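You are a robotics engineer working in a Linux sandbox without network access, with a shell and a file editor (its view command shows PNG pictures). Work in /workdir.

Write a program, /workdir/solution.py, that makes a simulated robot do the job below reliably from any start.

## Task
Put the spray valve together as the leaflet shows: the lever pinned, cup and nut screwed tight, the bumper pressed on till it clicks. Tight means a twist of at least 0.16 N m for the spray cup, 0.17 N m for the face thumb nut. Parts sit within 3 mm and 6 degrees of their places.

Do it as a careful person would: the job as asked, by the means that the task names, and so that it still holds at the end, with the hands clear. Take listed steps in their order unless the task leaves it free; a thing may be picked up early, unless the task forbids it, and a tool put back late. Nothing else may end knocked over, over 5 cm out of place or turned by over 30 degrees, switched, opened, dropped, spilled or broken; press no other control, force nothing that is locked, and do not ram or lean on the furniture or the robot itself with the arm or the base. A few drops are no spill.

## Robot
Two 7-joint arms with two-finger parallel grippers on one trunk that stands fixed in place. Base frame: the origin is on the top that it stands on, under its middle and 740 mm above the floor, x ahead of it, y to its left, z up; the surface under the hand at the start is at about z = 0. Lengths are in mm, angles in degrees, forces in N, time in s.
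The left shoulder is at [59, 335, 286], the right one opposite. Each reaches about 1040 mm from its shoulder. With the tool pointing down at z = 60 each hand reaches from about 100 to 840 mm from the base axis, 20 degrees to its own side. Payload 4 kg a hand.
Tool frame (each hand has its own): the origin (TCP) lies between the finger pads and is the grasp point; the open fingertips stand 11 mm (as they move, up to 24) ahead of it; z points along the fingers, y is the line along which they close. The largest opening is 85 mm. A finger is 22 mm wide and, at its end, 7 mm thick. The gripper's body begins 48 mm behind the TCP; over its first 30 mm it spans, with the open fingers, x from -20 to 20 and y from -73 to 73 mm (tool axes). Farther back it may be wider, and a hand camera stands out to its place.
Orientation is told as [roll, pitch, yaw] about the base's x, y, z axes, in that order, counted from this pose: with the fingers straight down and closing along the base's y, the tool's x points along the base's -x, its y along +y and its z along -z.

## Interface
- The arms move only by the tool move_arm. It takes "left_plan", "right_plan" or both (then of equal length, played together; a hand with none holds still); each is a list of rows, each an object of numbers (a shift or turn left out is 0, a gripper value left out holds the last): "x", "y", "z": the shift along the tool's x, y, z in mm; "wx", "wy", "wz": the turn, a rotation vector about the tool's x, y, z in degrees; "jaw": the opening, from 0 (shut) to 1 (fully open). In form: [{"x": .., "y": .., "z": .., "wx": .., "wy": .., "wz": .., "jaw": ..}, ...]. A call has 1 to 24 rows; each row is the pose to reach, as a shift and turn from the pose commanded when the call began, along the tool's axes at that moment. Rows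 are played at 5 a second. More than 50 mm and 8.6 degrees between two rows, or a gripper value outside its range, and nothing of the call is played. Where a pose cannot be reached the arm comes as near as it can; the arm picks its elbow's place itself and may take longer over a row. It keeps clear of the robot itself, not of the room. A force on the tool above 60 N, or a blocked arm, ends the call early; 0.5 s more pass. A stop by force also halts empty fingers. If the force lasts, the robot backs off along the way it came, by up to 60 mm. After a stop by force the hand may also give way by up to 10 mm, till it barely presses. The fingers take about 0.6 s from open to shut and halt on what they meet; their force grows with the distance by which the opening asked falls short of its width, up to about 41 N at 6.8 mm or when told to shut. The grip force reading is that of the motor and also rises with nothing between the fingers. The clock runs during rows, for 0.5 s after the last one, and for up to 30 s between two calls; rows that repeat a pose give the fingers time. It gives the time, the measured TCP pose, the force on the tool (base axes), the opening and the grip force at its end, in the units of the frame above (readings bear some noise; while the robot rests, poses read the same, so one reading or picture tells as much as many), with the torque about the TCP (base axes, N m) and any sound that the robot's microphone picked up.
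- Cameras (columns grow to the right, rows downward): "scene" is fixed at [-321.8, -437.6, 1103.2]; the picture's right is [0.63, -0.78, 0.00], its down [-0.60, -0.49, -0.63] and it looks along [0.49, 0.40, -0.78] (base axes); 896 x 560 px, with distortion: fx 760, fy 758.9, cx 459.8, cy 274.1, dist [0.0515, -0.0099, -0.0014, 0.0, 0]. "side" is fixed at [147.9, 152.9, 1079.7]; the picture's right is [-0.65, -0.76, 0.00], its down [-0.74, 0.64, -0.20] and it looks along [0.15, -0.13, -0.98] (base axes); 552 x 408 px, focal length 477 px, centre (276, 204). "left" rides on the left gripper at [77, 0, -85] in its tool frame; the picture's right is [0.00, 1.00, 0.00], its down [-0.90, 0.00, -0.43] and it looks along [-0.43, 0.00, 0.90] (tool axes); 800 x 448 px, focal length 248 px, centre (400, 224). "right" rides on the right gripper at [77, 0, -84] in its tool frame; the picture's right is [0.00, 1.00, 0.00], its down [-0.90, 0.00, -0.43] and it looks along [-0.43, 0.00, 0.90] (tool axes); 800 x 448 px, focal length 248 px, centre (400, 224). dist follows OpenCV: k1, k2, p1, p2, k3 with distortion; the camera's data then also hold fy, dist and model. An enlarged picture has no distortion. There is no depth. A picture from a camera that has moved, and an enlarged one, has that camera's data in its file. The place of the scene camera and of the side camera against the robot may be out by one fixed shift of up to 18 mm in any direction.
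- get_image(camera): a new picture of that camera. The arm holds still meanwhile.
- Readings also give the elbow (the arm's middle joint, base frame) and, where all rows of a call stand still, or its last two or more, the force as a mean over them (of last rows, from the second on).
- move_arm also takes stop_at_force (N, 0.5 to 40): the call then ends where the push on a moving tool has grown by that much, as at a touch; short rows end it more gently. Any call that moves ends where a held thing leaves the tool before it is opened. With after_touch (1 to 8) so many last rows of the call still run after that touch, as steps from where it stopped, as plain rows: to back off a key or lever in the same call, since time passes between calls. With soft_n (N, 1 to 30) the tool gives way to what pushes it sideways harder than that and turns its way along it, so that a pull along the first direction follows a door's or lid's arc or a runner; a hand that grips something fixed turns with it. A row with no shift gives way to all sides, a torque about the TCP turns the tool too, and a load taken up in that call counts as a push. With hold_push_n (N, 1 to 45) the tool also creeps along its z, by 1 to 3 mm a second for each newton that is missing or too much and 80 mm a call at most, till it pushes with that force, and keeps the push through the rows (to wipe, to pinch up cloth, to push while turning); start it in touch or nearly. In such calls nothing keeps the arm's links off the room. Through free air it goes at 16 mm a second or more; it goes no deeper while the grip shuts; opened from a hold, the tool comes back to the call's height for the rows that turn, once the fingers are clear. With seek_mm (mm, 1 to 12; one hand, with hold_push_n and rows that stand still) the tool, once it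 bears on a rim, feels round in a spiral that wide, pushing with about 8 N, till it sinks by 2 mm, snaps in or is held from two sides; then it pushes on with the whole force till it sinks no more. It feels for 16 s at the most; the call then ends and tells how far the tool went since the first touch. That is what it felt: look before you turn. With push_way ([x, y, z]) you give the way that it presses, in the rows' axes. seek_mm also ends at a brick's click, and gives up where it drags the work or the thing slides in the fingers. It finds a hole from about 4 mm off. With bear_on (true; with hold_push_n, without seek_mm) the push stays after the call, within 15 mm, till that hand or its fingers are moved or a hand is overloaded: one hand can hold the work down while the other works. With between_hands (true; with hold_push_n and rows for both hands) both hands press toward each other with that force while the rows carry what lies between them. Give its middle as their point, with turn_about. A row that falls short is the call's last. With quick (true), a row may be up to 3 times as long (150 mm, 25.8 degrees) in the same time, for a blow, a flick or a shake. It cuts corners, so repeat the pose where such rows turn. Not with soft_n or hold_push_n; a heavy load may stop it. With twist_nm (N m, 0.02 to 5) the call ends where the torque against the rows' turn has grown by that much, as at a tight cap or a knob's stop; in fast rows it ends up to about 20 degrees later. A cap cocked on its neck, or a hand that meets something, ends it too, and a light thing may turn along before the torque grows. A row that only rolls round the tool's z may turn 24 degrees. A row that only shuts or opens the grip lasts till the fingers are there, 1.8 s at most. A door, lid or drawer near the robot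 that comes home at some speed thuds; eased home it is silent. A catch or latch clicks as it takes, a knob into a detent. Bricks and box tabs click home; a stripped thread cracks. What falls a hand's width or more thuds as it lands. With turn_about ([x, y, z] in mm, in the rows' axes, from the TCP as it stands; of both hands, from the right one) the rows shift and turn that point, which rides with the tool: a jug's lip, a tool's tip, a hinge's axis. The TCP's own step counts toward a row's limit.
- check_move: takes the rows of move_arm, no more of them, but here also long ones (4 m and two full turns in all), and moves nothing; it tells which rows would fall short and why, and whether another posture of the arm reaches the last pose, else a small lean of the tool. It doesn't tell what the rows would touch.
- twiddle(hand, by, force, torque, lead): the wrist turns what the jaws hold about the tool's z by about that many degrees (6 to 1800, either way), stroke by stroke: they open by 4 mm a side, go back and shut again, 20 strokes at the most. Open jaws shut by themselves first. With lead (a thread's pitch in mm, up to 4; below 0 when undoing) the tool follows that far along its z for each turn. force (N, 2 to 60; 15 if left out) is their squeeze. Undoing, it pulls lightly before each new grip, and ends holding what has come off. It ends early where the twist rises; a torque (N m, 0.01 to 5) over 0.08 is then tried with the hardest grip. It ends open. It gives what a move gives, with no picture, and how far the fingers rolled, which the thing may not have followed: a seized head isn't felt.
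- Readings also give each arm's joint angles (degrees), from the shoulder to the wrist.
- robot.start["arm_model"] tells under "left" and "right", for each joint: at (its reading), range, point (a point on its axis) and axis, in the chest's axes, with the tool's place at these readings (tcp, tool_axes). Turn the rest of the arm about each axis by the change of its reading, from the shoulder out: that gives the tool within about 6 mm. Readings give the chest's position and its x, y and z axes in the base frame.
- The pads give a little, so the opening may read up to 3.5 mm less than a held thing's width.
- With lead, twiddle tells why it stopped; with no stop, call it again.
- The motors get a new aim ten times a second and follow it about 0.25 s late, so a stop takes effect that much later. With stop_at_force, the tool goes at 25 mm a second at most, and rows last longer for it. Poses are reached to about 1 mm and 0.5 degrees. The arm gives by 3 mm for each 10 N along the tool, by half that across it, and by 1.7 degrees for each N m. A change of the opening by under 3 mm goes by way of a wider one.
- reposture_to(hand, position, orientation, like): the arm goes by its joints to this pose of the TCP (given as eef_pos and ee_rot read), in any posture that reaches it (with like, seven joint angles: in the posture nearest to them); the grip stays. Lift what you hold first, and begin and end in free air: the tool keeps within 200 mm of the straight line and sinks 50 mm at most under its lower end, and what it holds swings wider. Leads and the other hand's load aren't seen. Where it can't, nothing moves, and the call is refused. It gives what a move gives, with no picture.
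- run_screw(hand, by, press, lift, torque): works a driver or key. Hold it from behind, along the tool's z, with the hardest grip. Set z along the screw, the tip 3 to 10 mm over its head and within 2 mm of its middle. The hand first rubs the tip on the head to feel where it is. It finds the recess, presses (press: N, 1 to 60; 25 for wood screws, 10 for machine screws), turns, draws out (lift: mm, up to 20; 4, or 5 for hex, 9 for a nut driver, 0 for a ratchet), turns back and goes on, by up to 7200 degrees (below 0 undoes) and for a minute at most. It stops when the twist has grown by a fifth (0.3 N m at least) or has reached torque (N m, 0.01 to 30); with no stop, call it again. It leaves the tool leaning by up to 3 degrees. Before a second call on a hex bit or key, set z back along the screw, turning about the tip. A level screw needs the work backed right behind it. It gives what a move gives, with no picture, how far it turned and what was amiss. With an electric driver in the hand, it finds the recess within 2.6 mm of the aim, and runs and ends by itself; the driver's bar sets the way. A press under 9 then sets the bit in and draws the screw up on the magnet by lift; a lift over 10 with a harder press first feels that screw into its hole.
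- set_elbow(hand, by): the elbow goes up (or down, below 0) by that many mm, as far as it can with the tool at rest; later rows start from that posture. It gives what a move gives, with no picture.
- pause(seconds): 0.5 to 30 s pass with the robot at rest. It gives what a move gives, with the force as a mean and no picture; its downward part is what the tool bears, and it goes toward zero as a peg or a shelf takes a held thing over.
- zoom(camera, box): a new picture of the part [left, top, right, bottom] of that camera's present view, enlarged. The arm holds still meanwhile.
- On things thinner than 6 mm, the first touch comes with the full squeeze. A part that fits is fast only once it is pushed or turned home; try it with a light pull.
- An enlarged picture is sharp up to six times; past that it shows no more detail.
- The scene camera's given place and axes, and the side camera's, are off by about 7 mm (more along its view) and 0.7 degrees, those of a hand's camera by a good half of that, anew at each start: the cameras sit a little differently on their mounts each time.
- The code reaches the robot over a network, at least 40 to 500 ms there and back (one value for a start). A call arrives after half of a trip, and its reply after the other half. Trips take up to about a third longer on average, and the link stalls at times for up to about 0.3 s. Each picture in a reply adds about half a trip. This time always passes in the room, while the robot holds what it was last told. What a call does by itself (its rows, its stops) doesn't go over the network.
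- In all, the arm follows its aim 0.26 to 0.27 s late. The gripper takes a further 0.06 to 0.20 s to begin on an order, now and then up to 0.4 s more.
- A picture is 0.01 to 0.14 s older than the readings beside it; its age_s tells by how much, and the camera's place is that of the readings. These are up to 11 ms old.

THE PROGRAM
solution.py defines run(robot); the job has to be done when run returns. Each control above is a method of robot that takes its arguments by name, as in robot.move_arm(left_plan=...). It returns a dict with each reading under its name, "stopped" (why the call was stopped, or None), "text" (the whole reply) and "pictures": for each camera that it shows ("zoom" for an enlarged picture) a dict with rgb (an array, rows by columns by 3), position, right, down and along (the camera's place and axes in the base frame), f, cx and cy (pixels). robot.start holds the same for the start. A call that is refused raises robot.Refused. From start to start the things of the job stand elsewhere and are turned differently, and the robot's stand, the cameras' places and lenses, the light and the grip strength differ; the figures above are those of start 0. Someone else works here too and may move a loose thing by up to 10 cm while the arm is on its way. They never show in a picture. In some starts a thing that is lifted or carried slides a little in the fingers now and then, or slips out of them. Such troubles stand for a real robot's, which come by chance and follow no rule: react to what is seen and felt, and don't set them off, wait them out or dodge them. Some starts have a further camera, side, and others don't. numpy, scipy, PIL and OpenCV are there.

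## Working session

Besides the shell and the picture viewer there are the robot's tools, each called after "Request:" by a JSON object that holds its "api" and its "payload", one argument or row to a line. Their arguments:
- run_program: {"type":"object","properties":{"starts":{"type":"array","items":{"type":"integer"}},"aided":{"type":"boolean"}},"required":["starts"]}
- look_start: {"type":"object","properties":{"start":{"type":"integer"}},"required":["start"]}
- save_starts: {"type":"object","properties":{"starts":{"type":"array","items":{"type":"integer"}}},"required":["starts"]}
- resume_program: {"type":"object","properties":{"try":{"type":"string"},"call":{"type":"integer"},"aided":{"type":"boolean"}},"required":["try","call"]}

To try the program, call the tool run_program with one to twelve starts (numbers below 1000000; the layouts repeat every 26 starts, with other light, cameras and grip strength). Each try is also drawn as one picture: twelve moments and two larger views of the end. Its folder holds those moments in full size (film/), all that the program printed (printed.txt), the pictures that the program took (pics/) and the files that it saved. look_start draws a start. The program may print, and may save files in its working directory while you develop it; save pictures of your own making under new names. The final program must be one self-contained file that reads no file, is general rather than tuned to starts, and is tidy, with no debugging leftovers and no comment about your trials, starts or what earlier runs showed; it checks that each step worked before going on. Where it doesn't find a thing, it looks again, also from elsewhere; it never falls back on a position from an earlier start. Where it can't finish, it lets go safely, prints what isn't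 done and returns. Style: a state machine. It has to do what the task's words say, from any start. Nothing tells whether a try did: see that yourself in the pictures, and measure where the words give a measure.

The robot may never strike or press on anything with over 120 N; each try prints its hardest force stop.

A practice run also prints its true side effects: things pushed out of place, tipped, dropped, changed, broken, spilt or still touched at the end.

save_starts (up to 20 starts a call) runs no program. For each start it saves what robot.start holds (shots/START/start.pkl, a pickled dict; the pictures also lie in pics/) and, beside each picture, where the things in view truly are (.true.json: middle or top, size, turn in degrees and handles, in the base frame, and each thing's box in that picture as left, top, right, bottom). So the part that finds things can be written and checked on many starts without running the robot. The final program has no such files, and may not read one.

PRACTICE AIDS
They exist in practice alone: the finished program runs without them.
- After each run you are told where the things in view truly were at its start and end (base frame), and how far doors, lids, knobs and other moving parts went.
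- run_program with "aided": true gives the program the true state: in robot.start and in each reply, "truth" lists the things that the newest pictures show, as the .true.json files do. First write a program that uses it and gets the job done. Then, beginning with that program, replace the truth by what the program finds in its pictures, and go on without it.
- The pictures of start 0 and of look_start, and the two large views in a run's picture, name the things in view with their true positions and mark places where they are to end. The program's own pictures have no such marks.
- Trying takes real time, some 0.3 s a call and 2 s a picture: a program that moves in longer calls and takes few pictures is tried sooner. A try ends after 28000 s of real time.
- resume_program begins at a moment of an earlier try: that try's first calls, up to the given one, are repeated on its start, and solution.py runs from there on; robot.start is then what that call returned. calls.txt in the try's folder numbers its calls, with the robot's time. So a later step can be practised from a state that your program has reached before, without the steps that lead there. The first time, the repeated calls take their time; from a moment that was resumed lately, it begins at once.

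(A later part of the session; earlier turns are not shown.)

```bash
cd /workdir; cat src/j_grips.py src/m_places.py src/h_parts.py
```

```text
# ------------------------------------------------------------------- grips
# A grip is (penalty, the part's pose, the tool's pose in the part's frame, the opening to come with).

WIDTHS = {BODY: 29.9, RING: 6.5, CARTRIDGE: 21.0, PIN: 15.6, LEVER: 9.9, STRAINER: 13.2, RESTRICTOR: 12.8, CUP: 53.3,
          GASKET: 38.8, FACE: 39.5, NUT: 24.3, BUMPER: 58.7}
# Where the fingertips stand above the foot of a round part, and how much higher they may.
TIP_HEIGHTS = {STRAINER: (7.5, 1.5), RESTRICTOR: (4.5, 1.0), CUP: (8.0, 2.5), GASKET: (2.3, 0.0), FACE: (6.0, 1.0),
               NUT: (6.5, 4.0), BUMPER: (7.0, 6.0)}
# From where to where along its axis a round part is widest.
WAISTS = {STRAINER: (0.0, 13.4), RESTRICTOR: (0.0, 9.6), CUP: (12.4, 15.3), GASKET: (0.0, 5.3), FACE: (0.0, 11.2),
          NUT: (5.1, 16.0), BUMPER: (0.0, 22.0)}
# What a part lies on in its tray, as corners of blocks round its middle.
CRADLES = {RING: [([-48, y - 3.5, 0], [48, y + 3.5, 12]) for y in (-18, 18)],
           GASKET: [([-27, y - 3, 0], [27, y + 3, 12]) for y in (-12, 12)],
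           LEVER: [([x - 4, -30, 0], [x + 4, 30, 12]) for x in (-42, 38)],
           PIN: [([-30, -13, 0], [20, 13, 18])], CARTRIDGE: [([-8, -11, 0], [14, 11, 20])]}


def tip(part, x=0.0):
    """A point of the fingers' front edge while they hold a part."""
    return np.array([x, 0.0, tip_reach(WIDTHS[part])])


def ring_grip(lean):
    """The fingers on either side of the ring's wire, leaning along it."""
    return reaching(pointing(180.0, lean), tip(RING, -11.0), [0.0, 38.9, -8.3])


# The pin and the cartridge are taken clear of the posts of their cradles; the rows give the lean and the rear corner.
CARTRIDGE_GRIPS, PIN_GRIPS = ([(penalty, reaching(pointing(0.0, lean), tip(part, -11.0), [x, 0.0, z])) for penalty, lean, x, z in rows]
                              for part, rows in ((CARTRIDGE, ((0, 35, -22.3, -12.3), (40, 28, -25.0, -11.3), (30, 45, -16.5, -11.0))),
                                                 (PIN, ((0, 0, -18.5, -5.5), (20, -10, -18.5, -2.5), (45, -20, -18.5, 1.0)))))
LEVER_GRIPS = [turn(X, 90.0 - 90.0 * side) @ reaching(pointing(4.5 * side), tip(LEVER), [-37.5, -10.8 * side, -6.0])
               for side in (1, -1)]
BODY_GRIPS = [placed(pointing(camera), 140.0 * Z) for camera in (0.0, 180.0)]


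def leaned(part, grip, lean):
    """An upright grip with the tool leaning about the line along which the fingers close; they reach as low as before."""
    return grip @ shift(x=11.0 * lean / 45.0) @ about(shift(*tip(part, -11.0 * np.sign(lean))), turn(Y, lean))


def upright_grips(part, T, leans):
    """Grips on a round part that stands, from all sides; a small one may sit off the middle of the pads."""
    (height, spare), width = TIP_HEIGHTS[part], WIDTHS[part]
    asides = (0.0, -4.0, 4.0, -8.0, 8.0) if width < 20.0 else (0.0, -3.0, 3.0)
    grips = [(15.0 * lift + 8.0 * abs(aside) + 3.0 * abs(lean),
              leaned(part, reaching(pointing(0.0), tip(part, aside), (height + lift - min(abs(lean) / 10.0, height - 2.3)) * Z), lean))
             for lift in np.unique([0.0, spare]) for lean in leans for aside in (asides if abs(lean) < 10.0 else (0.0,))]
    return [(penalty + extra, T @ turn(Z, yaw), grip, width + gap)
            for yaw in range(0, 360, 10) for penalty, grip in grips for gap, extra in ((16.0, 0.0), (7.0, 30.0))]


def fallen_grips(part, T, lowest):
    """Grips on a round part that has fallen over; the fingers stay above a height on its axis."""
    waist, tilt = np.linspace(*WAISTS[part], 15)[:, None] * Z, np.degrees(np.arccos(np.clip(T[2, 2], -1.0, 1.0)))
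    grips = []
    for slant, camera, depth, aside in itertools.product(range(45, 181, 15), (0.0, 180.0), (6.0, 3.0, 0.0, -3.0), range(-15, 16, 3)):
        grip = reaching(pointing(180.0, slant) @ turn(Z, camera), tip(part, aside) - depth * Z, waist.mean(0))
        x, _, z = (carry(inverse(grip), waist) - tip(part)).T
        cover = np.mean((np.abs(x) < 10.5) & (z < -0.5))
        clear = carry(grip, [tip(part, -11.0), tip(part, 11.0)])[:, 2].min() >= lowest
        if clear and cover > 0.3 and abs(slant - tilt) < 50.0:
            grips.append((0.5 * abs(slant - tilt) + 60.0 * (1.0 - cover) + 0.1 * camera + 3.0 * (6.0 - depth) + abs(aside), grip))
    yaws = range(0, 360, 30) if tilt > 170.0 else (bearing(T[2, :3]),)
    return [(penalty, T @ turn(Z, yaw), grip, WIDTHS[part] + 12.0) for yaw in yaws for penalty, grip in grips]


def lying_grips(part, T, grips, lifts):
    """Grips on a long part, also a little higher up and with the fingers less open."""
    up = np.sign(T[2, 2])
    return [(penalty + 15.0 * lift + extra, T, raised(grip, up * lift), WIDTHS[part] + gap)
            for penalty, grip in grips for lift in lifts for gap, extra in ((13.0, 0.0), (7.0, 30.0))]


def ring_grips(T, leans):
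    return [(15.0 * lift + lean - 45.0, T @ turn(Z, yaw), raised(grip, lift), WIDTHS[RING] + 7.5) for yaw in range(0, 360, 10)
            for lean in leans for grip in (ring_grip(lean), mirrored(ring_grip(lean))) for lift in (0.0, 2.0, 4.5, 7.0)]


def working_grips(part, T):
    """The grips with which a part that lies so can be put straight into its place."""
    if part is BODY:
        return [(0.0, T, grip, WIDTHS[part] + 25.0) for grip in BODY_GRIPS]
    if part is LEVER:
        return lying_grips(part, T, [(-5.0 * lean, leaned(part, LEVER_GRIPS[int(T[2, 2] < 0)], lean)) for lean in (0.0, -5.0, -10.0)],
                           (0.0, 2.0, 4.0))
    if part.round_about is X:
        return lying_grips(part, T, PIN_GRIPS if part is PIN else CARTRIDGE_GRIPS, (0.0, 1.5, 3.0))
    if part is RING:
        return ring_grips(T, (45.0,))
    return upright_grips(part, T, (0.0, -7.0, 7.0)) if T[2, 2] > 0.9 else fallen_grips(part, T, TIP_HEIGHTS[part][0])


def moving_grips(part, T):
    """Further grips, which will do for moving a part to a better place."""
    leans = (0.0, -15.0, 15.0, -30.0, 30.0, -45.0, 45.0)
    if part is RING:
        return ring_grips(T, (45.0, 55.0, 65.0))
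    if part in TIP_HEIGHTS:
        return upright_grips(part, T, leans) if T[2, 2] > 0.9 else fallen_grips(part, T, -4.0)
    if part is LEVER or part.round_about is X:
        grip = LEVER_GRIPS[int(T[2, 2] < 0)] if part is LEVER else reaching(pointing(0.0), tip(part), [-7.5, 0.0, -5.5])
        grips = [(2.0 * abs(lean), leaned(part, grip @ turn(Z, by), lean)) for by in (0.0, 180.0) for lean in leans[:5]
                 if part is not PIN or lean * (90.0 - by) <= 0.0]
        return lying_grips(part, T, grips, (0.0, 1.5))
    return working_grips(part, T)


def rest_for(part, grip):
    """How a part that is held so is best set down; a round one as near to upright as the tool allows."""
    back = -grip[:3, 2]
    if part.round_about is not Z:
        return part.resting(np.sign(back[2]) * Z)
    ups = [R[2, 2] * Z + abs(R[2, 0]) * unit(back * [1, 1, 0]) for R in part.rests]
    return part.resting(max(ups, key=lambda up: up[2] + 9.0 * min(up @ back - 0.6, 0.0)))


# ------------------------------------------------------- places on the body

def lever_pose(gap, angle):
    """The lever with its eye a gap before the hinge, swung out from hanging by an angle."""
    return shift(*HINGE + gap * X) @ turn(Y, -angle) @ pose(np.stack([Z, -X, -Y], 1), 0.0) @ inverse(LEVER_EYE)


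# For the parts that go on from above: the height of their foot as they meet the valve, once they are in, and at home.
HEIGHTS = {STRAINER: (SPIGOT_TOP, 176.5, 156.0), RESTRICTOR: (SPIGOT_TOP, 177.5, 170.0), CUP: (SPIGOT_TOP, 175.0, 168.0),
           GASKET: (195.5, 194.5, 186.6), FACE: (213.7, 195.0, 192.5), NUT: (213.7, 211.8, 203.8), BUMPER: (195.5, 193.0, 184.0)}
HOMES = {RING: shift(z=21.5), CARTRIDGE: shift(22.0, 0.0, BORE[2]) @ turn(Z, 180.0), LEVER: lever_pose(0.0, 0.0),
         PIN: shift(*HINGE - 6.3 * Y) @ turn(Z, 90.0), **{part: shift(z=heights[2]) for part, heights in HEIGHTS.items()}}
PITCHES = {CUP: 1.35, NUT: 1.1}
TWISTS = (0.25, 0.25, 0.25, 0.25, 0.25, 0.2, 0.2)
FIRST_TURN = 90.0
LEVER_SWING = 60.0

# The ring snakes down past the hinge and the valve's bore: its centre, the bearing of its grip and its two tilts.
RING_WAY = [shift(x, y, z) @ turn(Z, grip - 90.0) @ turn(X, -roll) @ turn(Y, pitch) for x, y, z, grip, roll, pitch in (
    (14.5, 0, 215, 105, 0, 0), (14.5, 0, 160, 105, 0, 0), (13.5, 1, 146, 107, 2, 2), (5, 6, 134, 114, 8, 2),
    (6, 4, 107, 113, 19, 2), (5, 7, 90, 119, 15, 5), (-3, 8, 80, 145, 8, 7), (-4, 4, 42, 145, 6, 10), (0, 0, 32, 145, 3, 10))]
# For the parts that go in sideways: how the shut fingers stand at their back end, and how far behind it they wait.
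PUSHERS = {CARTRIDGE: (reaching(pointing(0.0, 35.0), [11.0, 0.0, tip_reach(0.0)], CARTRIDGE.low * X), 34.0),
           PIN: (reaching(pointing(0.0), [11.0, 0.0, tip_reach(0.0)], PIN.low * X - 5.5 * Z), 18.0)}


def pushing(part, body, gap):
    return body @ HOMES[part] @ shift(x=-gap) @ PUSHERS[part][0]


def hanging_way(body, tool):
    """The tool's poses while it lets the pinned lever down."""
    hinge, pads = body @ shift(*HINGE), shift(z=16.0)
    return [about(hinge, turn(Y, (LEVER_SWING - 8.0) * share)) @ tool @ about(pads, turn(Y, -25.0 * min(1.0, 1.5 * share)))
            for share in np.linspace(0.0, 1.0, 14)[1:]]


def fitting_ways(part, body, grip):
    """The ways by which a part that is held so can be put onto the body."""
    home = body @ HOMES[part]
    if part is RING:
        return [[body @ (T if grip[1, 3] > 0 else mirrored(T)) @ grip for T in RING_WAY]]
    if part is CARTRIDGE:
        return [[home @ shift(x=-48.0) @ grip, home @ shift(x=-7.0) @ grip, pushing(part, body, 0.0)]]
    if part is PIN:
        return [[home @ shift(-38.0, 0.0, 38.0) @ grip, home @ shift(x=-9.0) @ grip]]
    if part is LEVER:
        tools = [body @ lever_pose(gap, LEVER_SWING) @ grip for gap in (40.0, 0.0)]
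        return [tools + hanging_way(body, tools[1])[6::6]]
    turns = (0.0, FIRST_TURN / 2, FIRST_TURN) if part in PITCHES and grip[2, 2] < -0.95 else (0.0,)
    return [[body @ shift(z=HEIGHTS[part][0] + lift) @ turn(Z, yaw - by) @ grip for lift, by in ((45, 0), *((0, by) for by in turns))]
            for yaw in range(0, 360, 30)]


def dragging_ways(start, goal):
    """The body's ways over the table, with their penalties; it tips least when drawn along its own y."""
    step = (goal - start)[:3, 3]
    for yaw in (bearing(start[:3, 0]), bearing(step) + 90.0, bearing(step) - 90.0):
        stops = [start, placed(turn(Z, yaw), start[:3, 3]), placed(turn(Z, yaw), goal[:3, 3]), goal]
        way = [T for A, B in zip(stops, stops[1:]) if max(apart(A, B)) > 0.5 for T in blend(A, B, 7.0, 6.0)]
        yield len(way) + 40.0 * bool(way) + 1.5 * abs(step @ heading(yaw)), way


PLATE = box_skin([-75.0, -60.0, 1.0], [75.0, 60.0, 18.0], 12.0)


# ------------------------------------------------------------------- parts

class Part:
    """A thing to be found. rests: the ways it can lie, as turns of its frame; the first is the usual one."""

    def __init__(self, name, shape, rests=(np.eye(4),), round_about=None, levels=(0.0, 4.0), yaws=(-180.0, 180.0), grain=0.25):
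        self.name, self.shape, self.round_about, self.levels, self.yaws = name, shape, round_about, levels, yaws
        self.outlines = [carry(piece.pose, piece.skin()) for piece in shape]
        self.skin, self.hulls = np.vstack(self.outlines), self.outlines
        self.low, self.high = self.skin.min(0), self.skin.max(0)
        self.middle = (self.low + self.high) / 2
        self.radius = float(np.linalg.norm(self.skin - self.middle, axis=1).max())
        self.grain = np.clip(self.radius / 110.0, grain, 0.6)
        self.rests = [raised(R, -self.foot(R)) for R in rests]

    def foot(self, T):
        return float(carry(T, self.skin)[:, 2].min())

    def centre(self, T):
        return carry(T, self.middle)

    def has_yaw(self, T):
        """Whether turning it about the vertical changes its look."""
        return self.round_about is None or abs(T[2, :3] @ self.round_about) < 0.9

    def resting(self, up):
        """The part on the table at the origin, with a direction of its own frame turned up."""
        R = swing(up, Z)
        return shift(*-self.centre(R)[:2], -self.foot(R)) @ R

    def reversed(self, T):
        return T @ about(shift(*self.middle), UPSIDE_DOWN)

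    def solids(self, T):
        if self.round_about is Z:
            return [post(T, outline[:, 0].max(), outline[:, 2].min(), outline[:, 2].max()) for outline in self.outlines]
        return [block(T, outline.min(0), outline.max(0)) for outline in self.outlines]


def bar(a, b, width, height, weight=1.0):
    a, b = np.array(a), np.array(b)
    aside = unit(b - a)[::-1] * [-1, 1] * width / 2
    return Prism([a - aside, b - aside, b + aside, a + aside], -height / 2, height / 2, weight=weight)


def sheet_lines(*lines):
    return Wire([carry(shift(z=5.0) @ turn(Y, 30.0), [(0, a, b), (0, c, d)]) for a, b, c, d in lines])


HINGE, BORE = np.array([38.0, 0.0, 158.0]), np.array([26.0, 0.0, 130.6])
PLATE_TOP, SPIGOT_TOP = 18.5, 179.8
LEVER_EYE = shift(52.4, 9.2)
UPRIGHT, UPSIDE_DOWN, LYING = np.eye(4), turn(Y, 180.0), turn(Y, 90.0)

LEAFLET = Part("leaflet", [sheet_lines(
    (-210, -1, 210, -1), (-200, 5, 200, 5), (-200, 94, 200, 94), *((y, 5, y, 94) for y in (-200, -41, 120, 200)),
    (-163, 10, -77, 10), (-163, 81, -77, 81), (-163, 10, -163, 81), (-77, 10, -77, 81))], levels=(4.0,), yaws=(-12.0, 12.0))
LEAFLET.hulls = [np.array([(x, y, z) for x, z in ((0, 0), (155, 270)) for y in (-210, 210)])]
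TRAY = Part("tray", [painted("grey", brick([-170, -130, 0], [170, 130, 13]))], levels=(0.0,), yaws=(-90.0, 90.0))
BODY = Part("valve body", [
    brick([-74.1, -59.3, 0], [74.1, 59.3, PLATE_TOP]),
    painted("black", Lathe([(0, 28, 0), (14.8, 28, 0.3), (14.8, 115, 0), (0, 115, 0)])),
    brick([-14.5, -14.5, 115], [1, 14.5, 147], weight=0.2), brick([-14.5, -14.5, 147], [14.5, 14.5, 156.5], weight=0.2),
    Lathe([(9, 156, 0), (13.4, 156, 0), (13.4, 168, 0.5), (9, 168, 0)], weight=0.5),
    painted("brass", Lathe([(7.1, 166, 0), (10.9, 166, 0), (10.9, 168, 1), (10.9, 179.3, 1.5), (7.1, 179.7, 1.5)], weight=1.5)),
    Lathe([(7.2, 2, 0), (14.9, 2, 0), (14.9, 25.3, 1), (7.2, 25.7, 1)], shift(z=BORE[2]) @ ALONG_X),
    *(tube(3.8, 7.7, y, y + 3.6, shift(*HINGE) @ ALONG_Y) for y in (-12.3, 8.7)),
    *(brick([14, y, 151.8], [32, y + 3.6, 164.2], weight=0.6) for y in (-12.3, 8.7))], levels=(0.0,))
RING = Part("hold-open ring", [Hoop(38.9, 2.5)], round_about=Z, levels=(0.0, 12.0))
CARTRIDGE = Part("valve cartridge", [
    Lathe([(0, -18, 0), (3.8, -18, 0.5), (4.5, -17.3, 0), (4.5, -12, 0), (0, -12, 0)], ALONG_X, 0.6),
    painted("brass", Prism(polygon(6, 18.0), -12, -4, ALONG_X @ turn(Z, 30.0))),
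    painted("brass", Lathe([(0, -4, 0), (6.9, -4, 0.5), (6.9, 7.8, 0.7), (6.9, 9.7, 0.7), (6.9, 17, 0), (5.9, 18, 1),
                            (0, 18, 0)], ALONG_X))], round_about=X, levels=(0.0, 10.0))
PIN = Part("pivot pin", [
    painted("black", Prism(polygon(8, 15.5), -23.7, -6, ALONG_X)),
    Lathe([(0, -6, 0), (3, -6, 0.5), (3, 21, 0), (1.85, 24.1, 1), (0, 24.1, 0)], ALONG_X)], round_about=X, levels=(0.0, 10.0))
LEVER = Part("squeeze lever", [
    painted("green", bar((-59.9, -12.6), (-9.9, -8.7), 9.7, 15.4)), bar((-9.9, -8.7), (16.1, 3.5), 4.3, 14.0, 0.7),
    bar((16.1, 3.5), (49.3, 4.0), 4.3, 14.0, 0.7), tube(3.2, 8.0, -7.5, 7.5, LEVER_EYE)],
    (UPRIGHT, turn(X, 180.0)), levels=(0.0, 12.0))
STRAINER = Part("mesh strainer", [
    painted("brass", tube(0, 6.5, 0, 1.8, weight=0.5)), Lathe([(5.5, 1.8, 0), (6.3, 1.8, 0.1), (6.3, 11.7, 0), (5.5, 11.7, 0)]),
    painted("brass", Lathe([(5, 11.7, 0), (6.55, 11.7, 0.3), (6.55, 13.4, 1), (5, 13.4, 1)]))], (UPRIGHT, LYING), Z)
RESTRICTOR = Part("flow restrictor", [painted("orange", tube(1.5, 6.4, 0, 9.6))], (UPRIGHT, LYING), Z)
CUP = Part("spray cup", [
    Lathe([(11.5, 0, 0.5), (15, 0, 0.5), (15, 12.4, 0), (26.85, 12.4, 0.5), (26.85, 15.3, 1), (24, 15.3, 0), (24, 27.5, 1),
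           (21.15, 27.5, 1), (21.15, 18.6, 0.4), (0, 18.6, 0), (0, 12, 0), (11.5, 12, 0)]),
    painted("brass", Lathe([(0, 18.6, 0), (2.9, 18.6, 0), (2.9, 44.9, 1), (2.1, 45.7, 1), (0, 45.7, 0)]))],
    (UPRIGHT, turn(Y, 103.0), turn(Y, 140.0)), Z)
GASKET = Part("face gasket", [painted("red", tube(14, 19.95, 0, 5.3))], round_about=Z, levels=(0.0, 12.0))
FACE = Part("spray face", [painted("white", Lathe([(3.4, 0, 1), (19.85, 0, 0.5), (19.85, 11.2, 1), (3.4, 11.2, 2.5)]))],
            (UPRIGHT, LYING), Z)
NUT = Part("face thumb nut", [painted("brass", Lathe([(3.3, 0, 1), (8, 0, 0.5), (8, 5.1, 0), (12, 5.1, 1), (12, 16, 1),
                                                      (3.3, 16, 1)]))], (UPRIGHT, LYING, turn(Y, 52.0), UPSIDE_DOWN), Z)
BUMPER = Part("rubber bumper", [painted("green", tube(24.2, 28.4, 0, 22.0))], (UPRIGHT, LYING), Z, grain=0.6)
# The tops of these parts are dark on one circle and bright on another; their bottoms are bright on both.
MARKS = {FACE: (16.3, 12.0), STRAINER: (4.2, 5.7)}
```

```bash
cd /workdir; cat src/e_hand.py
```

```text
# ------------------------------------------------------------------- hands

GIVE = 0.3  # mm by which the arm yields for each N


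class Trouble(Exception):
    """A step did not go as planned."""


class NoWay(Trouble):
    """A hand cannot get to a pose."""


class Misfit(Trouble):
    """A part is seen to sit badly."""


class Link:
    """The line to the robot; it keeps the newest readings."""

    def __init__(self, robot):
        self.robot = robot
        self.readings, self.sounds = dict(robot.start), []

    def call(self, name, **arguments):
        reply = getattr(self.robot, name)(**arguments)
        self.readings.update(reply)
        self.sounds += [word.strip(",;.") for line in reply["text"].splitlines() if line.startswith("heard") for word in line.split()[1:]]
        return reply


class Hand:
    def __init__(self, link, room, side):
        self.link, self.room, self.side = link, room, side
        self.other = None
        self.part, self.held, self.width = None, np.eye(4), 0.0
        self.way_out = []
        start = link.robot.start
        self.linkage = Linkage(start["arm_model"][side], np.array(start["chest position"]), side)
        self.correction = np.eye(4)
        self.bias = np.zeros(3)
        self.aim = self.reading
        self.note_bias(View(start["pictures"][side]))
        self.park = placed(pointing(0.0), self.linkage.shoulder + [300.0, 160.0 * self.linkage.out, 90.0])

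    def read(self, name):
        return self.link.readings[self.side + "_" + name]

    @property
    def reading(self):
        return from_reading(self.read("eef_pos"), self.read("ee_rot"))

    @property
    def pose(self):
        return shift(*self.bias) @ self.reading

    @property
    def joints(self):
        return np.array(self.read("joint angles"), float)

    @property
    def opening(self):
        return float(self.read("gripper_width"))

    @property
    def load(self):
        """Points on what the hand holds, in the tool frame."""
        return carry(self.held, self.part.skin[::5]) if self.part else np.zeros((0, 3))

    def grip(self, part, held):
        """Shut the fingers on a part; held: its pose in the tool frame."""
        opening = self.opening
        self.set_fingers(WIDTHS[part] - 10.0)
        if abs(self.opening - WIDTHS[part]) > 3.5:
            self.set_fingers(opening)
            raise Trouble("the fingers did not get hold of the %s" % part.name)
        self.part, self.held, self.width = part, held, self.opening

    def check_hold(self, reply):
        for hand in (self.other, self):
            told = hand is self and "left the tool" in (reply["stopped"] or "")
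            if hand.part and (told or hand.opening < hand.width - 4.0):
                name, hand.part = hand.part.name, None
                raise Trouble("the %s has left the fingers" % name)

    def note_bias(self, view):
        """A picture tells the tool's place more exactly than the pose reading does."""
        bias = (view.given @ inverse(MOUNT))[:3, 3] - self.reading[:3, 3]
        if norm(bias) < 2.5:
            self.bias = bias

    # -- moving

    def rows(self, poses, opening=None):
        rows, last = [], np.zeros(3)
        for T in poses:
            step = inverse(self.aim) @ shift(*-self.bias) @ T
            vector = turn_vector(step)
            last = min((vector + 360.0 * k * unit(vector) for k in (-1, 0, 1)), key=lambda v: norm(v - last))
            row = dict(zip(("x", "y", "z", "wx", "wy", "wz"), map(float, [*step[:3, 3], *last])))
            if opening is not None:
                row["jaw"] = float(np.clip(opening / FULL_OPENING, 0.0, 1.0))
            rows.append(row)
        return rows

    @property
    def goal(self):
        """The pose that the hand was last told to take."""
        return shift(*self.bias) @ self.aim

    def play(self, poses, opening=None, **options):
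        """Go through the poses; the reply of the last call, which may have been stopped."""
        for first in range(0, len(poses), 24):
            batch = poses[first:first + 24]
            reply = self.link.call("move_arm", **{self.side + "_plan": self.rows(batch, opening)}, **options)
            self.aim = shift(*-self.bias) @ batch[-1]
            distance, angle = apart(self.aim, self.reading)
            ended = reply["stopped"] or distance > 12.0 or angle > 5.0
            force = np.array(self.read("contact_force"))
            if ended or distance > 2.5 and norm(force) < 2.5:
                self.aim = self.reading
            elif "hold_push_n" in options:
                way = self.reading[:3, :3] @ options.get("push_way", Z)
                self.aim = shift(*-GIVE * way * (force @ way)) @ self.reading
            self.check_hold(reply)
            if ended:
                break
        return reply

    def line(self, T, step=45.0, opening=None, **options):
        return self.play(blend(self.goal, T, step, min(8.0, step)), opening, **options)

    def slide(self, vector, step=45.0, opening=None, **options):
        return self.line(shift(*vector) @ self.goal, step, opening, **options)

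    def set_fingers(self, opening, rows=1):
        return self.play([self.goal] * rows, opening)

    def approach(self, T, step=12.0, force=6.0):
        """Go straight to T, which should be free of all touch."""
        if self.line(T, step, stop_at_force=force)["stopped"] or apart(self.pose, T)[0] > 5.0:
            raise Trouble("the %s hand met something on its way" % self.side)

    def trim(self, T, across=np.zeros(3), within=0.35):
        """Take out what is left of the error at T, all of it or that across a direction."""
        for _ in range(3):
            error = T[:3, 3] - self.pose[:3, 3]
            error -= across * (error @ across)
            if norm(error) <= within:
                break
            self.slide(0.8 * error)

    def press(self, way, force, **options):
        """Creep along a way (in the base frame) until the tool pushes with that force."""
        return self.play([self.goal] * 5, hold_push_n=force, push_way=[float(v) for v in way @ self.goal[:3, :3]], **options)

    def feed(self, way, length, slack, asides):
        """Slide on, giving way at each touch; where the load sticks, try again a little aside. Whether it got far enough."""
        start, gone, asides = self.goal, 0.0, list(asides)
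        origin = self.pose[:3, 3]
        while True:
            self.slide((length - gone) * way, 1.0, stop_at_force=3.0)
            before, gone = gone, (self.pose[:3, 3] - origin) @ way
            if gone > length - slack:
                return True
            if gone < before + 1.0:
                self.slide(-gone * way, 6.0, stop_at_force=6.0)
                if not asides:
                    return False
                self.line(shift(*asides.pop(0)) @ start, 3.0)
                gone = (self.pose[:3, 3] - origin) @ way

    def release(self, opening):
        self.part = None
        self.set_fingers(opening, 2)

    def withdraw(self):
        """Leave the work by the way that was noted for it; a part that holds the hand back is let go."""
        while self.way_out:
            if self.line(self.way_out[0], 20.0, stop_at_force=8.0)["stopped"] and self.part:
                name = self.part.name
                self.release(self.opening + 8.0)
                raise Trouble("the %s does not come free" % name)
            self.way_out.pop(0)

    def work(self, name, **arguments):
        """A control that moves the hand by itself."""
        reply = self.link.call(name, hand=self.side, **arguments)
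        self.aim = self.reading
        self.check_hold(reply)
        return reply

    def solids(self, parked=False):
        """This arm and hand, as an obstacle to the other."""
        T, joints = (self.park, self.linkage.solve(self.park, [15.0])[0]) if parked else (self.pose, self.joints)
        return [*(ball(centre, 62.0) for centre in self.linkage.balls(joints)), post(T, 55, -350, -165),
                block(T, [-55, -60, -170], [97, 60, -80]), block(T, [-20, -75, -80], [20, 75, -15]),
                block(T, [-11, -self.opening / 2 - 14, -15], [11, self.opening / 2 + 14, 24]),
                *(self.part.solids(T @ self.held) if self.part else ())]

    def room_along(self, poses, joints, skin, solids):
        """How much room the hand and the arm have at each of some poses."""
        arm = clearance(np.array([self.linkage.balls(q)[3:] for q in joints]), solids, 80.0) - 50.0
        return np.minimum(clearance(np.array([carry(T, skin) for T in poses]), solids), arm)

    def halts(self, T, joints):
        """Places to halt at near a pose: drawn back, raised, or upright high above it."""
        halts = []
        for back, up in ((50, 0), (110, 0), (0, 70), (40, 130), (0, max(300.0 - T[2, 3], 40.0)), (90, 220)):
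            P = raised(T @ shift(z=-back), up)
            near = self.linkage.posture(P, joints)
            if near is not None and self.linkage.margin(near) > -5.0:
                halts.append((P, near))
        away = (T[:3, 3] - self.linkage.shoulder) * [1, 1, 0]
        for reach, height in ((np.clip(norm(away), 300.0, 560.0), 320.0), (330.0, 420.0)):
            spot = self.linkage.shoulder * [1, 1, 0] + reach * unit(away) + height * Z
            near = self.linkage.solve(placed(DOWN, spot), [15.0])[0]
            near[6] = np.clip(joints[6], -160.0, 160.0)
            halts.append((placed(self.linkage.forward(near)[0], spot), near))
        return halts

    def route(self, T, barred, least, growth):
        """The quickest way to T as a list of halts (pose and joints), or None; the room asked for grows away from its ends."""
        goal = self.linkage.posture(T, self.joints)
        if goal is None:
            return None
        skin = np.vstack([hand_skin(self.opening)[::3], self.load])
        solids = self.room.solids() + self.other.solids()
        stops = [(self.pose, self.joints), (T, goal)]
        ends = list(zip([self.pose, T], np.minimum(self.room_along(*zip(*stops), skin, solids), least)))
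        stops += self.halts(*stops[0]) + self.halts(*stops[1])
        stops.append((self.linkage.forward(self.linkage.rest)[0], self.linkage.rest))

        def clear(start, end):
            poses, joints = self.linkage.sweep(*start, *end)
            places = np.array([P[:3, 3] for P in poses])
            bulge = np.linalg.norm(places - np.linspace(places[0], places[-1], len(poses)), axis=1).max()
            if bulge > 170.0 or places[:, 2].min() < places[[0, -1], 2].min() - 40.0:
                return False
            wanted = [min(28.0, *(room + growth * np.dot(apart(P, E), [1, 2]) for E, room in ends)) - 2.0 for P in poses]
            return bool(np.all(self.room_along(poses, joints, skin, solids) >= wanted))

        postures = np.array([joints for _, joints in stops])
        lengths = np.abs(postures[:, None] - postures).max(2) + 22.0
        for start, end in barred:
            lengths[np.ix_(np.abs(postures - start).max(1) < 6.0, np.abs(postures - end).max(1) < 1.0)] = 0.0
        tried = set()
        while True:
            before = csgraph.dijkstra(lengths, indices=0, return_predecessors=True)[1]
            if before[1] < 0:
                return None
            path = [1]
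            while path[0] != 0:
                path.insert(0, before[path[0]])
            for leg in zip(path, path[1:]):
                if leg not in tried and not clear(stops[leg[0]], stops[leg[1]]):
                    lengths[leg] = lengths[leg[::-1]] = 0.0
                    break
                tried.add(leg)
            else:
                return [stops[i] for i in path[1:]]

    def drive(self, T, joints, halvings=2):
        """Go to T by the joints, in halves if the robot finds the move too wide; False if it will not."""
        position, orientation = to_reading(shift(*-self.bias) @ T)
        try:
            self.work("reposture_to", position=position, orientation=orientation, like=[float(q) for q in joints])
        except self.link.robot.Refused:
            halts = list(zip(*self.linkage.sweep(self.pose, self.joints, T, joints)))
            return halvings > 0 and all(self.drive(*halt, halvings - 1) for halt in (halts[len(halts) // 2], (T, joints)))
        distance, angle = apart(self.pose, T)
        if distance > 8.0 or angle > 4.0:
            raise Trouble("the %s arm was stopped on its way" % self.side)
        self.aim = shift(*-self.bias) @ T
        return True

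    def travel(self, T, opening=None):
        """Go to T by a way that keeps clear of the room and of the other arm."""
        barred = []
        while len(barred) < 5:
            halts = [] if max(apart(self.pose, T)) < 2.0 else self.route(T, barred, 28.0, 0.15) or self.route(T, barred, 7.0, 0.05)
            if halts is None:
                break
            for halt in halts:
                if not self.drive(*halt):
                    barred.append((self.joints, halt[1]))
                    break
            else:
                if opening is not None and abs(opening - self.opening) > 1.5:
                    self.set_fingers(opening)
                return
        raise NoWay("the %s hand finds no way to its goal" % self.side)

    def make_way(self):
        if apart(self.pose, self.park)[0] > 20.0:
            self.travel(self.park)

    def cost(self, poses, opening, solids, room=8.0, fingers=False):
        """The effort of going through some poses; infinite if the arm cannot, or if it or the hand has too little room."""
        postures = [self.linkage.posture(poses[0], self.joints)]
        for T in poses[1:]:
            if postures[-1] is not None:
                postures.append(self.linkage.posture(T, postures[-1]))
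        if postures[-1] is None or np.abs(np.diff(postures, axis=0)).max(initial=0.0) > 100.0:
            return np.inf
        margin = self.linkage.margin(np.array(postures)).min()
        skin = hand_skin(opening)
        if margin < 2.0 or self.room_along(poses, postures, skin[fingers | (skin[:, 2] < -30.0)], solids).min() < room:
            return np.inf
        return 0.15 * np.abs(postures[0] - self.joints).max() + 0.15 * max(0.0, 22.0 - margin) ** 2

    # -- looking

    def aside(self, T):
        """A pose near T from which the camera sees the same things at another angle."""
        solids = self.room.solids() + self.other.solids()
        for rise, way in itertools.product((35.0, 90.0), (180.0, 120.0, -120.0, 70.0, -70.0)):
            P = shift(*65.0 * heading(bearing(T[:3, 0]) + way) + rise * Z) @ T
            if self.cost([P], FULL_OPENING, solids, 15.0, fingers=True) < np.inf:
                return P
        return raised(T, 70.0)

    def watch(self, points, scenery):
        """Go to where the camera sees some points from the side, at a wide angle to the other hand's; whether it got there."""
        target, solids = points.mean(0), self.room.solids() + self.other.solids()
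        other_sight = unit((self.other.pose @ MOUNT)[:3, 3] - target)

        def cost(T):
            eye = (T @ MOUNT)[:3, 3]
            effort = self.cost([T], self.opening, solids, 28.0, fingers=True)
            return effort + 150.0 * hidden(points, eye, scenery).mean() + 120.0 * max(unit(eye - target) @ other_sight, 0.0) ** 2

        poses = [shift(*target) @ pointing(camera) @ turn(X, -22.0 * side) @ shift(-10.0, -140.0 * side, -105.0)
                 for camera in range(0, 360, 20) for side in (1, -1)]
        for effort, k in sorted((cost(T), k) for k, T in enumerate(poses))[:3]:
            try:
                if effort < np.inf:
                    self.travel(poses[k])
                    return True
            except NoWay:
                continue
        return False

    def zoom(self, box):
        """An enlarged picture of this hand's camera, taken at rest; a whole one without a box."""
        for _ in range(4):
            before = self.reading
            if box is None:
                picture = self.link.call("get_image", camera=self.side)["pictures"][self.side]
            else:
                picture = self.link.call("zoom", camera=self.side, box=[int(round(v)) for v in box])["pictures"]["zoom"]
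            if np.dot(apart(before, self.reading), [1.0, 2.0]) < 0.6:
                break
        view = View(picture, self.correction)
        self.note_bias(view)
        view.tool, view.opening = view.given @ inverse(MOUNT), self.opening
        return view

    def look(self, points, margin=6.0):
        """A picture enlarged to hold some points and a margin round them."""
        c = carry(inverse(self.pose @ MOUNT @ self.correction), points)
        depths, middle = np.maximum(c[:, 2:], 20.0), np.array([WIDTH, HEIGHT]) / 2
        low, high = (FOCAL * (c[:, :2] - margin) / depths).min(0), (FOCAL * (c[:, :2] + margin) / depths).max(0)
        half = middle * np.clip(((high - low) / 2 / middle).max(), 1 / 6, 1.0)
        centre = np.clip(middle + (low + high) / 2, half, 2 * middle - half)
        return self.zoom([*(centre - half), *(centre + half)])

    def look_twice(self, points, first, second, opening=None):
        """Pictures of some points from two poses."""
        views = []
        for T in (first, second):
            self.travel(T, opening)
            views.append(self.look(points, 10.0))
        return views

    def overlook(self):
        """A fine view of all that lies under the hand."""
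        return mosaic(self.zoom(None), [self.zoom([u, v, u + 240, v + 135]) for u in (160, 400) for v in (0, 130)])
```

```bash
cd /workdir; cat tools/lg.sh; W=170 tools/lg.sh 048_start1 133 185; cat tmp/ld.py
```

```text
#!/bin/bash
# usage: lg.sh RUNDIR-prefix from to : the log between two calls
cd /workdir; d=$(ls -d runs/$1* | head -1); awk -v a=$2 -v b=$3 '/^#[0-9]+ /{n=substr($1,2)+0} n>=a && n<=b' $(ls $d/log.txt 2>/dev/null || echo $d/printed.txt) | grep -vE "^#[0-9]+ (zoom|get_image)" | sed -e "${Q:-s/ q=\[[^]]*\]//}" -e 's/ ([0-9.]*s)//' -e 's/stopped in row \([0-9]*\) ([a-z]* hand): the force on the tool changed.*/row \1 force/' -e 's/stop_at_f=/sf/' -e 's/-0\.0\b/0/g; s/\b0\.0\b/0/g; s/-0\([],]\)/0\1/g' | cut -c1-${W:-220}
  SEE cartridge [133] sp=[7,1,1,0,0,1] sup=0.42 merit=0.39 moved=[-4.9,-0.1,-0.2]/[0,0,-0.3] err=[-0.3,0.2,0.4] tilt=90
#134 mv l1 sf8.0 p=[375.2,-80.5,143.9] r=[0,35,0] F=[-1.1,0.1,-0.2] w=0.1 t=343
#135 mv l4 sf8.0 p=[374.4,-80.6,224.2] r=[0,35,0] F=[-0.5,1.1,0.1] w=0.1 t=347
STATE pin_lever pivot pin call=135 t=347 real=376 ring[0,1,22]/0 cart[23,0,130]/90
  PLAN squeeze lever left cost=20 cam=-175 open=23 tcp=[270.0,-339.6,38.0]
#136 rp l  p=[298.1,-281.1,118.9] r=[0,0,5] F=[-0.3,0.5,-0.3] w=0.1 t=350
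#137 mv l1  p=[298.4,-280.9,118.9] r=[0,0,5] F=[-0.4,-0.3,0.4] w=22.7 t=352
#139 rp l  p=[269.7,-339.1,83.6] r=[0,0,5] F=[-0.2,0.6,-1.0] w=22.7 t=354
  SEE lever [138, 140] sp=[6,6,4,0,0,6] sup=0.65 merit=0.65 moved=[0,-0.3,0.4]/[0,0,0] err=[-0.5,-0.2,0.1] tilt=90
  SEE lever [138, 140] sp=[2,2,0,0,0,2] sup=0.65 merit=0.64 moved=[0.2,0,0]/[0,0,0] err=[-0.2,-0.2,-0.3] tilt=90
  PLAN squeeze lever left cost=15 cam=-175 open=23 tcp=[270.2,-339.9,38.0]
#141 mv l8 sf4.0 p=[269.7,-340.8,45.4] r=[0,0,5] F=[0.1,-1.2,-0.1] w=22.7 t=361
#142 mv l1  p=[270.6,-339.9,45.9] r=[0,0,5] F=[0.9,-0.4,0.3] w=22.7 t=362
#143 mv l1  p=[269.8,-339.5,45.7] r=[0,0,5] F=[0.8,-0.8,0.4] w=22.7 t=363
#144 mv l6 sf4.0 p=[269.2,-338.9,38.0] r=[0,0,5] F=[0.9,0.8,-0.4] w=22.7 t=365
  SEE lever [145] sp=[2,2,0,0,0,0] sup=0.70 merit=0.67 moved=[0.2,0,0]/[0,0,0] err=[-0.1,-0.2,-0.3] tilt=90
#146 mv l1  p=[269.5,-338.7,38.1] r=[0,0,5] F=[0.2,-0.1,0.4] w=9.9 t=367
#147 mv l3 sf8.0 p=[270.0,-339.6,84.8] r=[0,0,5] F=[-0.8,0.4,-1.5] w=9.9 t=370
#148 rp l  p=[158.0,14.9,420.3] r=[0,0,-2] F=[-0.4,-0.3,-0.2] w=9.9 t=377
#149 rp l  p=[384.3,267.7,420.4] r=[0,0,116] F=[0,0.5,-1.2] w=9.9 t=380
#150 rp l  p=[629.6,220.0,70.9] r=[0,0,139] F=[-0.5,0,-0.4] w=9.9 t=386
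#151 mv l5 sf6.0 p=[630.4,221.1,34.0] r=[0,0,139] F=[0.5,0.7,0.2] w=9.9 t=388
#152 mv l8 sf2.5 p=[629.4,220.6,25.9] r=[0,0,139] F=[0.4,0.6,0.4] w=9.9 t=390 STOP: row 8 force
#153 mv l2  p=[629.4,220.6,25.9] r=[0,0,139] F=[0.5,0.6,-0.3] w=24.1 t=392
#154 mv l3 sf8.0 p=[629.7,220.3,72.6] r=[0,0,140] F=[-0.5,0.3,0.6] w=24.1 t=395
In pin_lever: no grip suits the squeeze lever as it lies
STATE recover pivot pin call=154 t=395 real=416 ring[0,1,22]/0 cart[23,0,130]/90
#155 rp l  p=[359.4,489.8,376.4] r=[0,0,-180] F=[-0.4,0.1,1.1] w=24.1 t=398
STATE survey pivot pin call=155 t=398 real=418 ring[0,1,22]/0 cart[23,0,130]/90
#156 rp l  p=[300.1,229.4,470.3] r=[0,0,0] F=[-0.1,0,-0.4] w=24.1 t=405
#162 rp r  p=[299.9,-230.9,470.1] r=[0,0,0] F=[-0.2,0,-0.5] w=12.1 t=416
  FIND mesh strainer 0.34 [295,398,7] truth ([295.0, 397.0, 7.0], 0)
STATE stand_body valve body call=167 t=416 real=471 ring[0,1,22]/0 cart[23,0,130]/90
STATE pin_lever pivot pin call=167 t=416 real=476 ring[0,1,22]/0 cart[23,0,130]/90
  PLAN squeeze lever left cost=26 cam=-41 open=23 tcp=[630.5,223.4,26.0]
#168 rp r  p=[360.0,-490.9,376.2] r=[0,0,-180] F=[-0.3,-0.6,-0.6] w=12.1 t=455
#169 rp l  p=[581.2,265.7,106.0] r=[0,0,139] F=[-0.1,-0.1,-0.7] w=24.1 t=461
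#171 rp l  p=[630.5,223.2,71.9] r=[0,0,139] F=[-0.1,-0.3,0] w=24.1 t=463
  SEE lever [170, 172] sp=[6,6,4,0,0,6] sup=0.61 merit=0.51 moved=[-1.8,-2.1,0.7]/[0,0,0.2] err=[-0.3,0.4,0.4] tilt=90
  SEE lever [170, 172] sp=[2,2,0,0,0,2] sup=0.60 merit=0.51 moved=[-0.3,0.3,0]/[0,0,0] err=[-0.7,0.7,-0.3] tilt=90
  PLAN squeeze lever left cost=2 cam=-41 open=23 tcp=[628.4,221.7,26.0]
#173 rp l  p=[628.3,220.8,71.9] r=[0,0,139] F=[-0.1,0.2,-0.3] w=24.1 t=468
#174 mv l8 sf4.0 p=[628.0,221.5,33.1] r=[0,0,139] F=[0,0.2,-0.2] w=24.1 t=470
#175 mv l5 sf4.0 p=[627.6,221.1,25.6] r=[0,0,139] F=[0.1,0.2,-0.9] w=24.1 t=472
  SEE lever [176] sp=[2,2,0,0,0,0] sup=0.61 merit=0.27 moved=[-0.2,0,0]/[0,0,0] err=[-0.9,0.7,-0.3] tilt=90
#177 mv l1  p=[627.9,221.2,26.0] r=[0,0,140] F=[-0.4,0.7,0] w=10.2 t=474
#178 mv l3 sf8.0 p=[628.5,221.0,73.3] r=[0,0,140] F=[0.5,0.7,-0.3] w=10.2 t=477
#179 rp l  p=[628.5,221.1,70.1] r=[0,0,140] F=[0.1,-0.6,-0.2] w=10.2 t=478
#180 mv l5 sf6.0 p=[629.1,220.5,32.1] r=[0,0,140] F=[-0.3,-0.4,-0.1] w=10.2 t=480
#181 mv l8 sf2.5 p=[628.4,220.7,26.0] r=[0,0,140] F=[0.4,0.1,0.6] w=10.2 t=483 STOP: row 7 force
#182 mv l2  p=[627.9,219.8,26.2] r=[0,0,140] F=[0.5,-0.5,-1.5] w=23.8 t=484
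#183 mv l3 sf8.0 p=[628.5,220.2,71.1] r=[0,0,140] F=[1.3,0.2,-0.6] w=23.8 t=487
In pin_lever: no grip suits the squeeze lever as it lies
STATE recover pivot pin call=183 t=487 real=523 ring[0,1,22]/0 cart[23,0,130]/90
#184 rp l  p=[359.5,489.9,376.0] r=[0,0,-180] F=[-1.2,-0.6,-0.3] w=23.8 t=490
STATE survey pivot pin call=184 t=490 real=525 ring[0,1,22]/0 cart[23,0,130]/90
#185 rp l  p=[299.7,229.5,469.2] r=[0,0,0] F=[0.7,0.4,-0.8] w=23.8 t=497
import sys; sys.path.insert(0,'/workdir/tools')
from L import *
import re
np.set_printoptions(suppress=True,precision=1,linewidth=200)
ALL={p.name:p for p in (LEAFLET,TRAY,BODY,HEAD,FOOT,*LOOSE)}
def load(run,call):
    d=glob.glob('/workdir/runs/%s*'%run)[0]
    s=pickle.load(open(d+'/state_%d.pkl'%call,'rb'))
    rb=Fake(); rb.start={**pickle.load(open('/workdir/shots/0/start.pkl','rb')),**s['start']}
    for l in open(d+'/log.txt' if os.path.exists(d+'/log.txt') else d+'/printed.txt'):
        m=re.match(r'#(\d+) \w+ ([lr])\d* .*p=(\[.*?\]) r=(\[.*?\]).* w=([\d.]+) q=(\[.*?\])',l)
        if m and int(m[1])<=call:
            h={'l':'left','r':'right'}[m[2]]
            rb.start.update({h+'_eef_pos':eval(m[3]),h+'_ee_rot':eval(m[4]),h+'_gripper_width':float(m[5]),h+'_joint angles':eval(m[6])})
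    job=Job(rb); hand={h.side:h for h in job.hands}
    job.worker, job.holder = hand[s["worker"]], hand.get(s["holder"])
    job.todo = [ALL[n] for n in s["todo"]] if "todo" in s else [p for p in job.todo[:-1] if p.name not in s["done"]] + [RING]
    job.bench.cradles, job.bench.fallen = {ALL[n]: v for n, v in s.get("cradles", {}).items()}, {ALL.get(n) for n in s.get("fallen", [])}
    for h,row in zip(job.hands,s['hands']):
        h.correction,h.bias,h.aim,name,h.held,h.width,h.way_out=row; h.part=ALL.get(name)
    b=job.bench
    b.fixtures=[(ALL[n],T) for n,T in s['fixtures']]
    b.places,b.fitted=({ALL[n]:T for n,T in s[k].items()} for k in ('places','fitted'))
    job.room.things=s['things']
    return job
def sights(run):
    d=glob.glob('/workdir/runs/%s*'%run)[0]; out=[]
    with open(d+'/sights.pkl','rb') as f:
        while True:
            try: out.append(dict(pickle.load(f),dir=d))
            except EOFError: return out
def views_of(s):
    vs=[]
    for n,side,P,opening in s['views']:
        best=None
        for f in glob.glob(s['dir']+'/pics/*_zoom.json'):
            e=norm(np.array(json.load(open(f))['position'])-P[:3,3])
            k=abs(int(os.path.basename(f).split('_')[0])-n)
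            if e<15 and (best is None or k<best[0]): best=(k,f)
        v=loadview(best[1][:-5]+'.png'); v.pose=P; v.opening=opening; v.number=n; vs.append(v)
    return vs
def scenery_of(s): return [(ALL[n].shape if n in ALL else FINGER,U) for n,U in s['scenery']]
def sight_at(run,n,k=0): return [s for s in sights(run) if s['views'][-1][0]==n][k]
```

```bash
cd /workdir; tail -n 25 runs/048_start5/log.txt | cut -c1-200; tail -n 5 runs/048_start5/printed.txt; free -m; cat /sys/fs/cgroup/memory.max /sys/fs/cgroup/memory.events /sys/fs/cgroup/memory.peak 2>/dev/null; du -sh runs; df -h /workdir /tmp
```

```text
#429 mv l6 stop_at_f=4.0 p=[175.4,-30.0,28.5] r=[-0,-0,35] F=[-0.3,0.4,0.5] w=69.5 q=[71,36,-2,120,4,24,70] t=1181 (1s)
#430 zoom left
  SEE cup [430] sp=[2,2,0,0,0,0] sup=0.59 merit=0.56 moved=[-0.4,-0.4,-0.0]/[-0.0,0.0,0.0] err=[-0.4,-0.2,-0.1] tilt=0 (0.4s)
#431 mv l1  p=[175.4,-30.3,28.7] r=[-0,-0,35] F=[-0.5,-0.7,0.6] w=53.0 q=[71,36,-2,120,4,24,70] t=1183 (1s)
#432 mv l4 stop_at_f=8.0 p=[174.7,-27.6,99.2] r=[-0,-0,35] F=[-0.5,-0.6,-1.2] w=53.0 q=[69,27,-4,117,3,36,70] t=1187 (3s)
#433 rp l  p=[334.5,-13.5,300.3] r=[0,-0,-150] F=[-0.6,0.3,-2.3] w=53.0 q=[75,20,33,86,-11,77,-70] t=1195 (6s)
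#434 rp l  p=[335.0,-13.0,252.9] r=[0,-0,-150] F=[-0.1,-0.7,-1.2] w=53.0 q=[74,22,32,92,-12,69,-69] t=1196 (1s)
#435 rp r  p=[156.7,-128.0,388.7] r=[22,0,-60] F=[0.3,0.1,0.4] w=23.9 q=[112,-25,10,113,25,85,17] t=1202 (4s)
#436 rp r  p=[192.7,-107.5,286.8] r=[22,-0,-60] F=[0.2,0.0,-0.5] w=23.9 q=[108,-19,20,129,29,61,18] t=1204 (2s)
#437 zoom left
#438 zoom right
  SEE body [437, 438] sp=[4,4,2,0,0,3] sup=0.67 merit=0.60 moved=[-0.3,0.0,-0.3]/[0.0,0.0,-0.2] err=[0.3,0.2,-0.3] tilt=0 dyaw=-0.2 (3.9s)
#439 zoom left
#440 zoom right
  SEE cup [439, 440] sp=[1,1,1,1,2,1] sup=0.27 merit=0.23 moved=[0.6,0.4,-0.9]/[-0.2,0.9,0.0] err=[-0.0,0.1,2.5] tilt=1 (2.8s)
  SEE cup [439, 440] sp=[5,1,5,2,6,2] sup=0.43 merit=0.40 moved=[0.3,0.3,-3.5]/[0.0,0.3,-0.0] err=[-0.3,-0.0,-0.0] tilt=1 (5.2s)
#441 rp r  p=[156.7,-127.8,389.1] r=[22,-0,-60] F=[-0.4,0.0,0.7] w=23.9 q=[112,-25,10,113,25,85,17] t=1221 (7s)
#442 rp r  p=[359.3,-491.8,416.6] r=[-0,-0,180] F=[0.2,0.3,-1.2] w=23.9 q=[35,6,73,84,-6,94,37] t=1225 (3s)
#443 rp r  p=[359.9,-491.0,375.8] r=[-0,-0,180] F=[-0.7,-0.5,0.1] w=23.9 q=[38,6,75,92,-6,87,37] t=1226 (1s)
#444 mv l2  p=[358.9,2.3,246.5] r=[0,0,-150] F=[0.1,-0.3,-2.5] w=53.0 q=[70,23,32,92,-12,68,-65] t=1228 (1s)
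#445 mv l6 stop_at_f=3.0 p=[359.7,1.8,214.0] r=[0,0,-150] F=[0.5,1.0,-1.9] w=53.0 q=[70,25,32,96,-14,63,-64] t=1230 (2s)
#446 mv l1  p=[359.2,0.8,214.9] r=[0,0,-150] F=[0.0,0.8,-1.8] w=53.0 q=[70,25,32,96,-14,63,-64] t=1231 (1s)
#447 mv l1  p=[359.3,0.9,214.7] r=[0,0,-150] F=[-1.1,-0.1,-2.9] w=53.0 q=[70,25,32,96,-14,63,-64] t=1232 (1s)
#448 mv l12 stop_at_f=3.0 p=[359.5,0.6,203.8] r=[-0,1,-150] F=[0.5,-0.7,-3.0] w=53.0 q=[70,26,31,96,-14,62,-64] t=1234 (2s) STOP: stopped in row 9 (left hand): the force on the tool changed by as much
#449 mv l13 twist_nm=0.15 p=[359.4,0.5,203.5] r=[0,1,120] F=[-0.2,-0.6,-0.3] w=53.0 q=[53,24,8,97,-4,59,16] t=1238 (5s)
               total        used        free      shared  buff/cache   available
Mem:            3987         364        3382          13         471        3622
Swap:              0           0           0
1.9G	runs
Filesystem      Size  Used Avail Use% Mounted on
/dev/vda        252G  3.5G   78G   5% /
/dev/vda        252G  3.5G   78G   5% /
```

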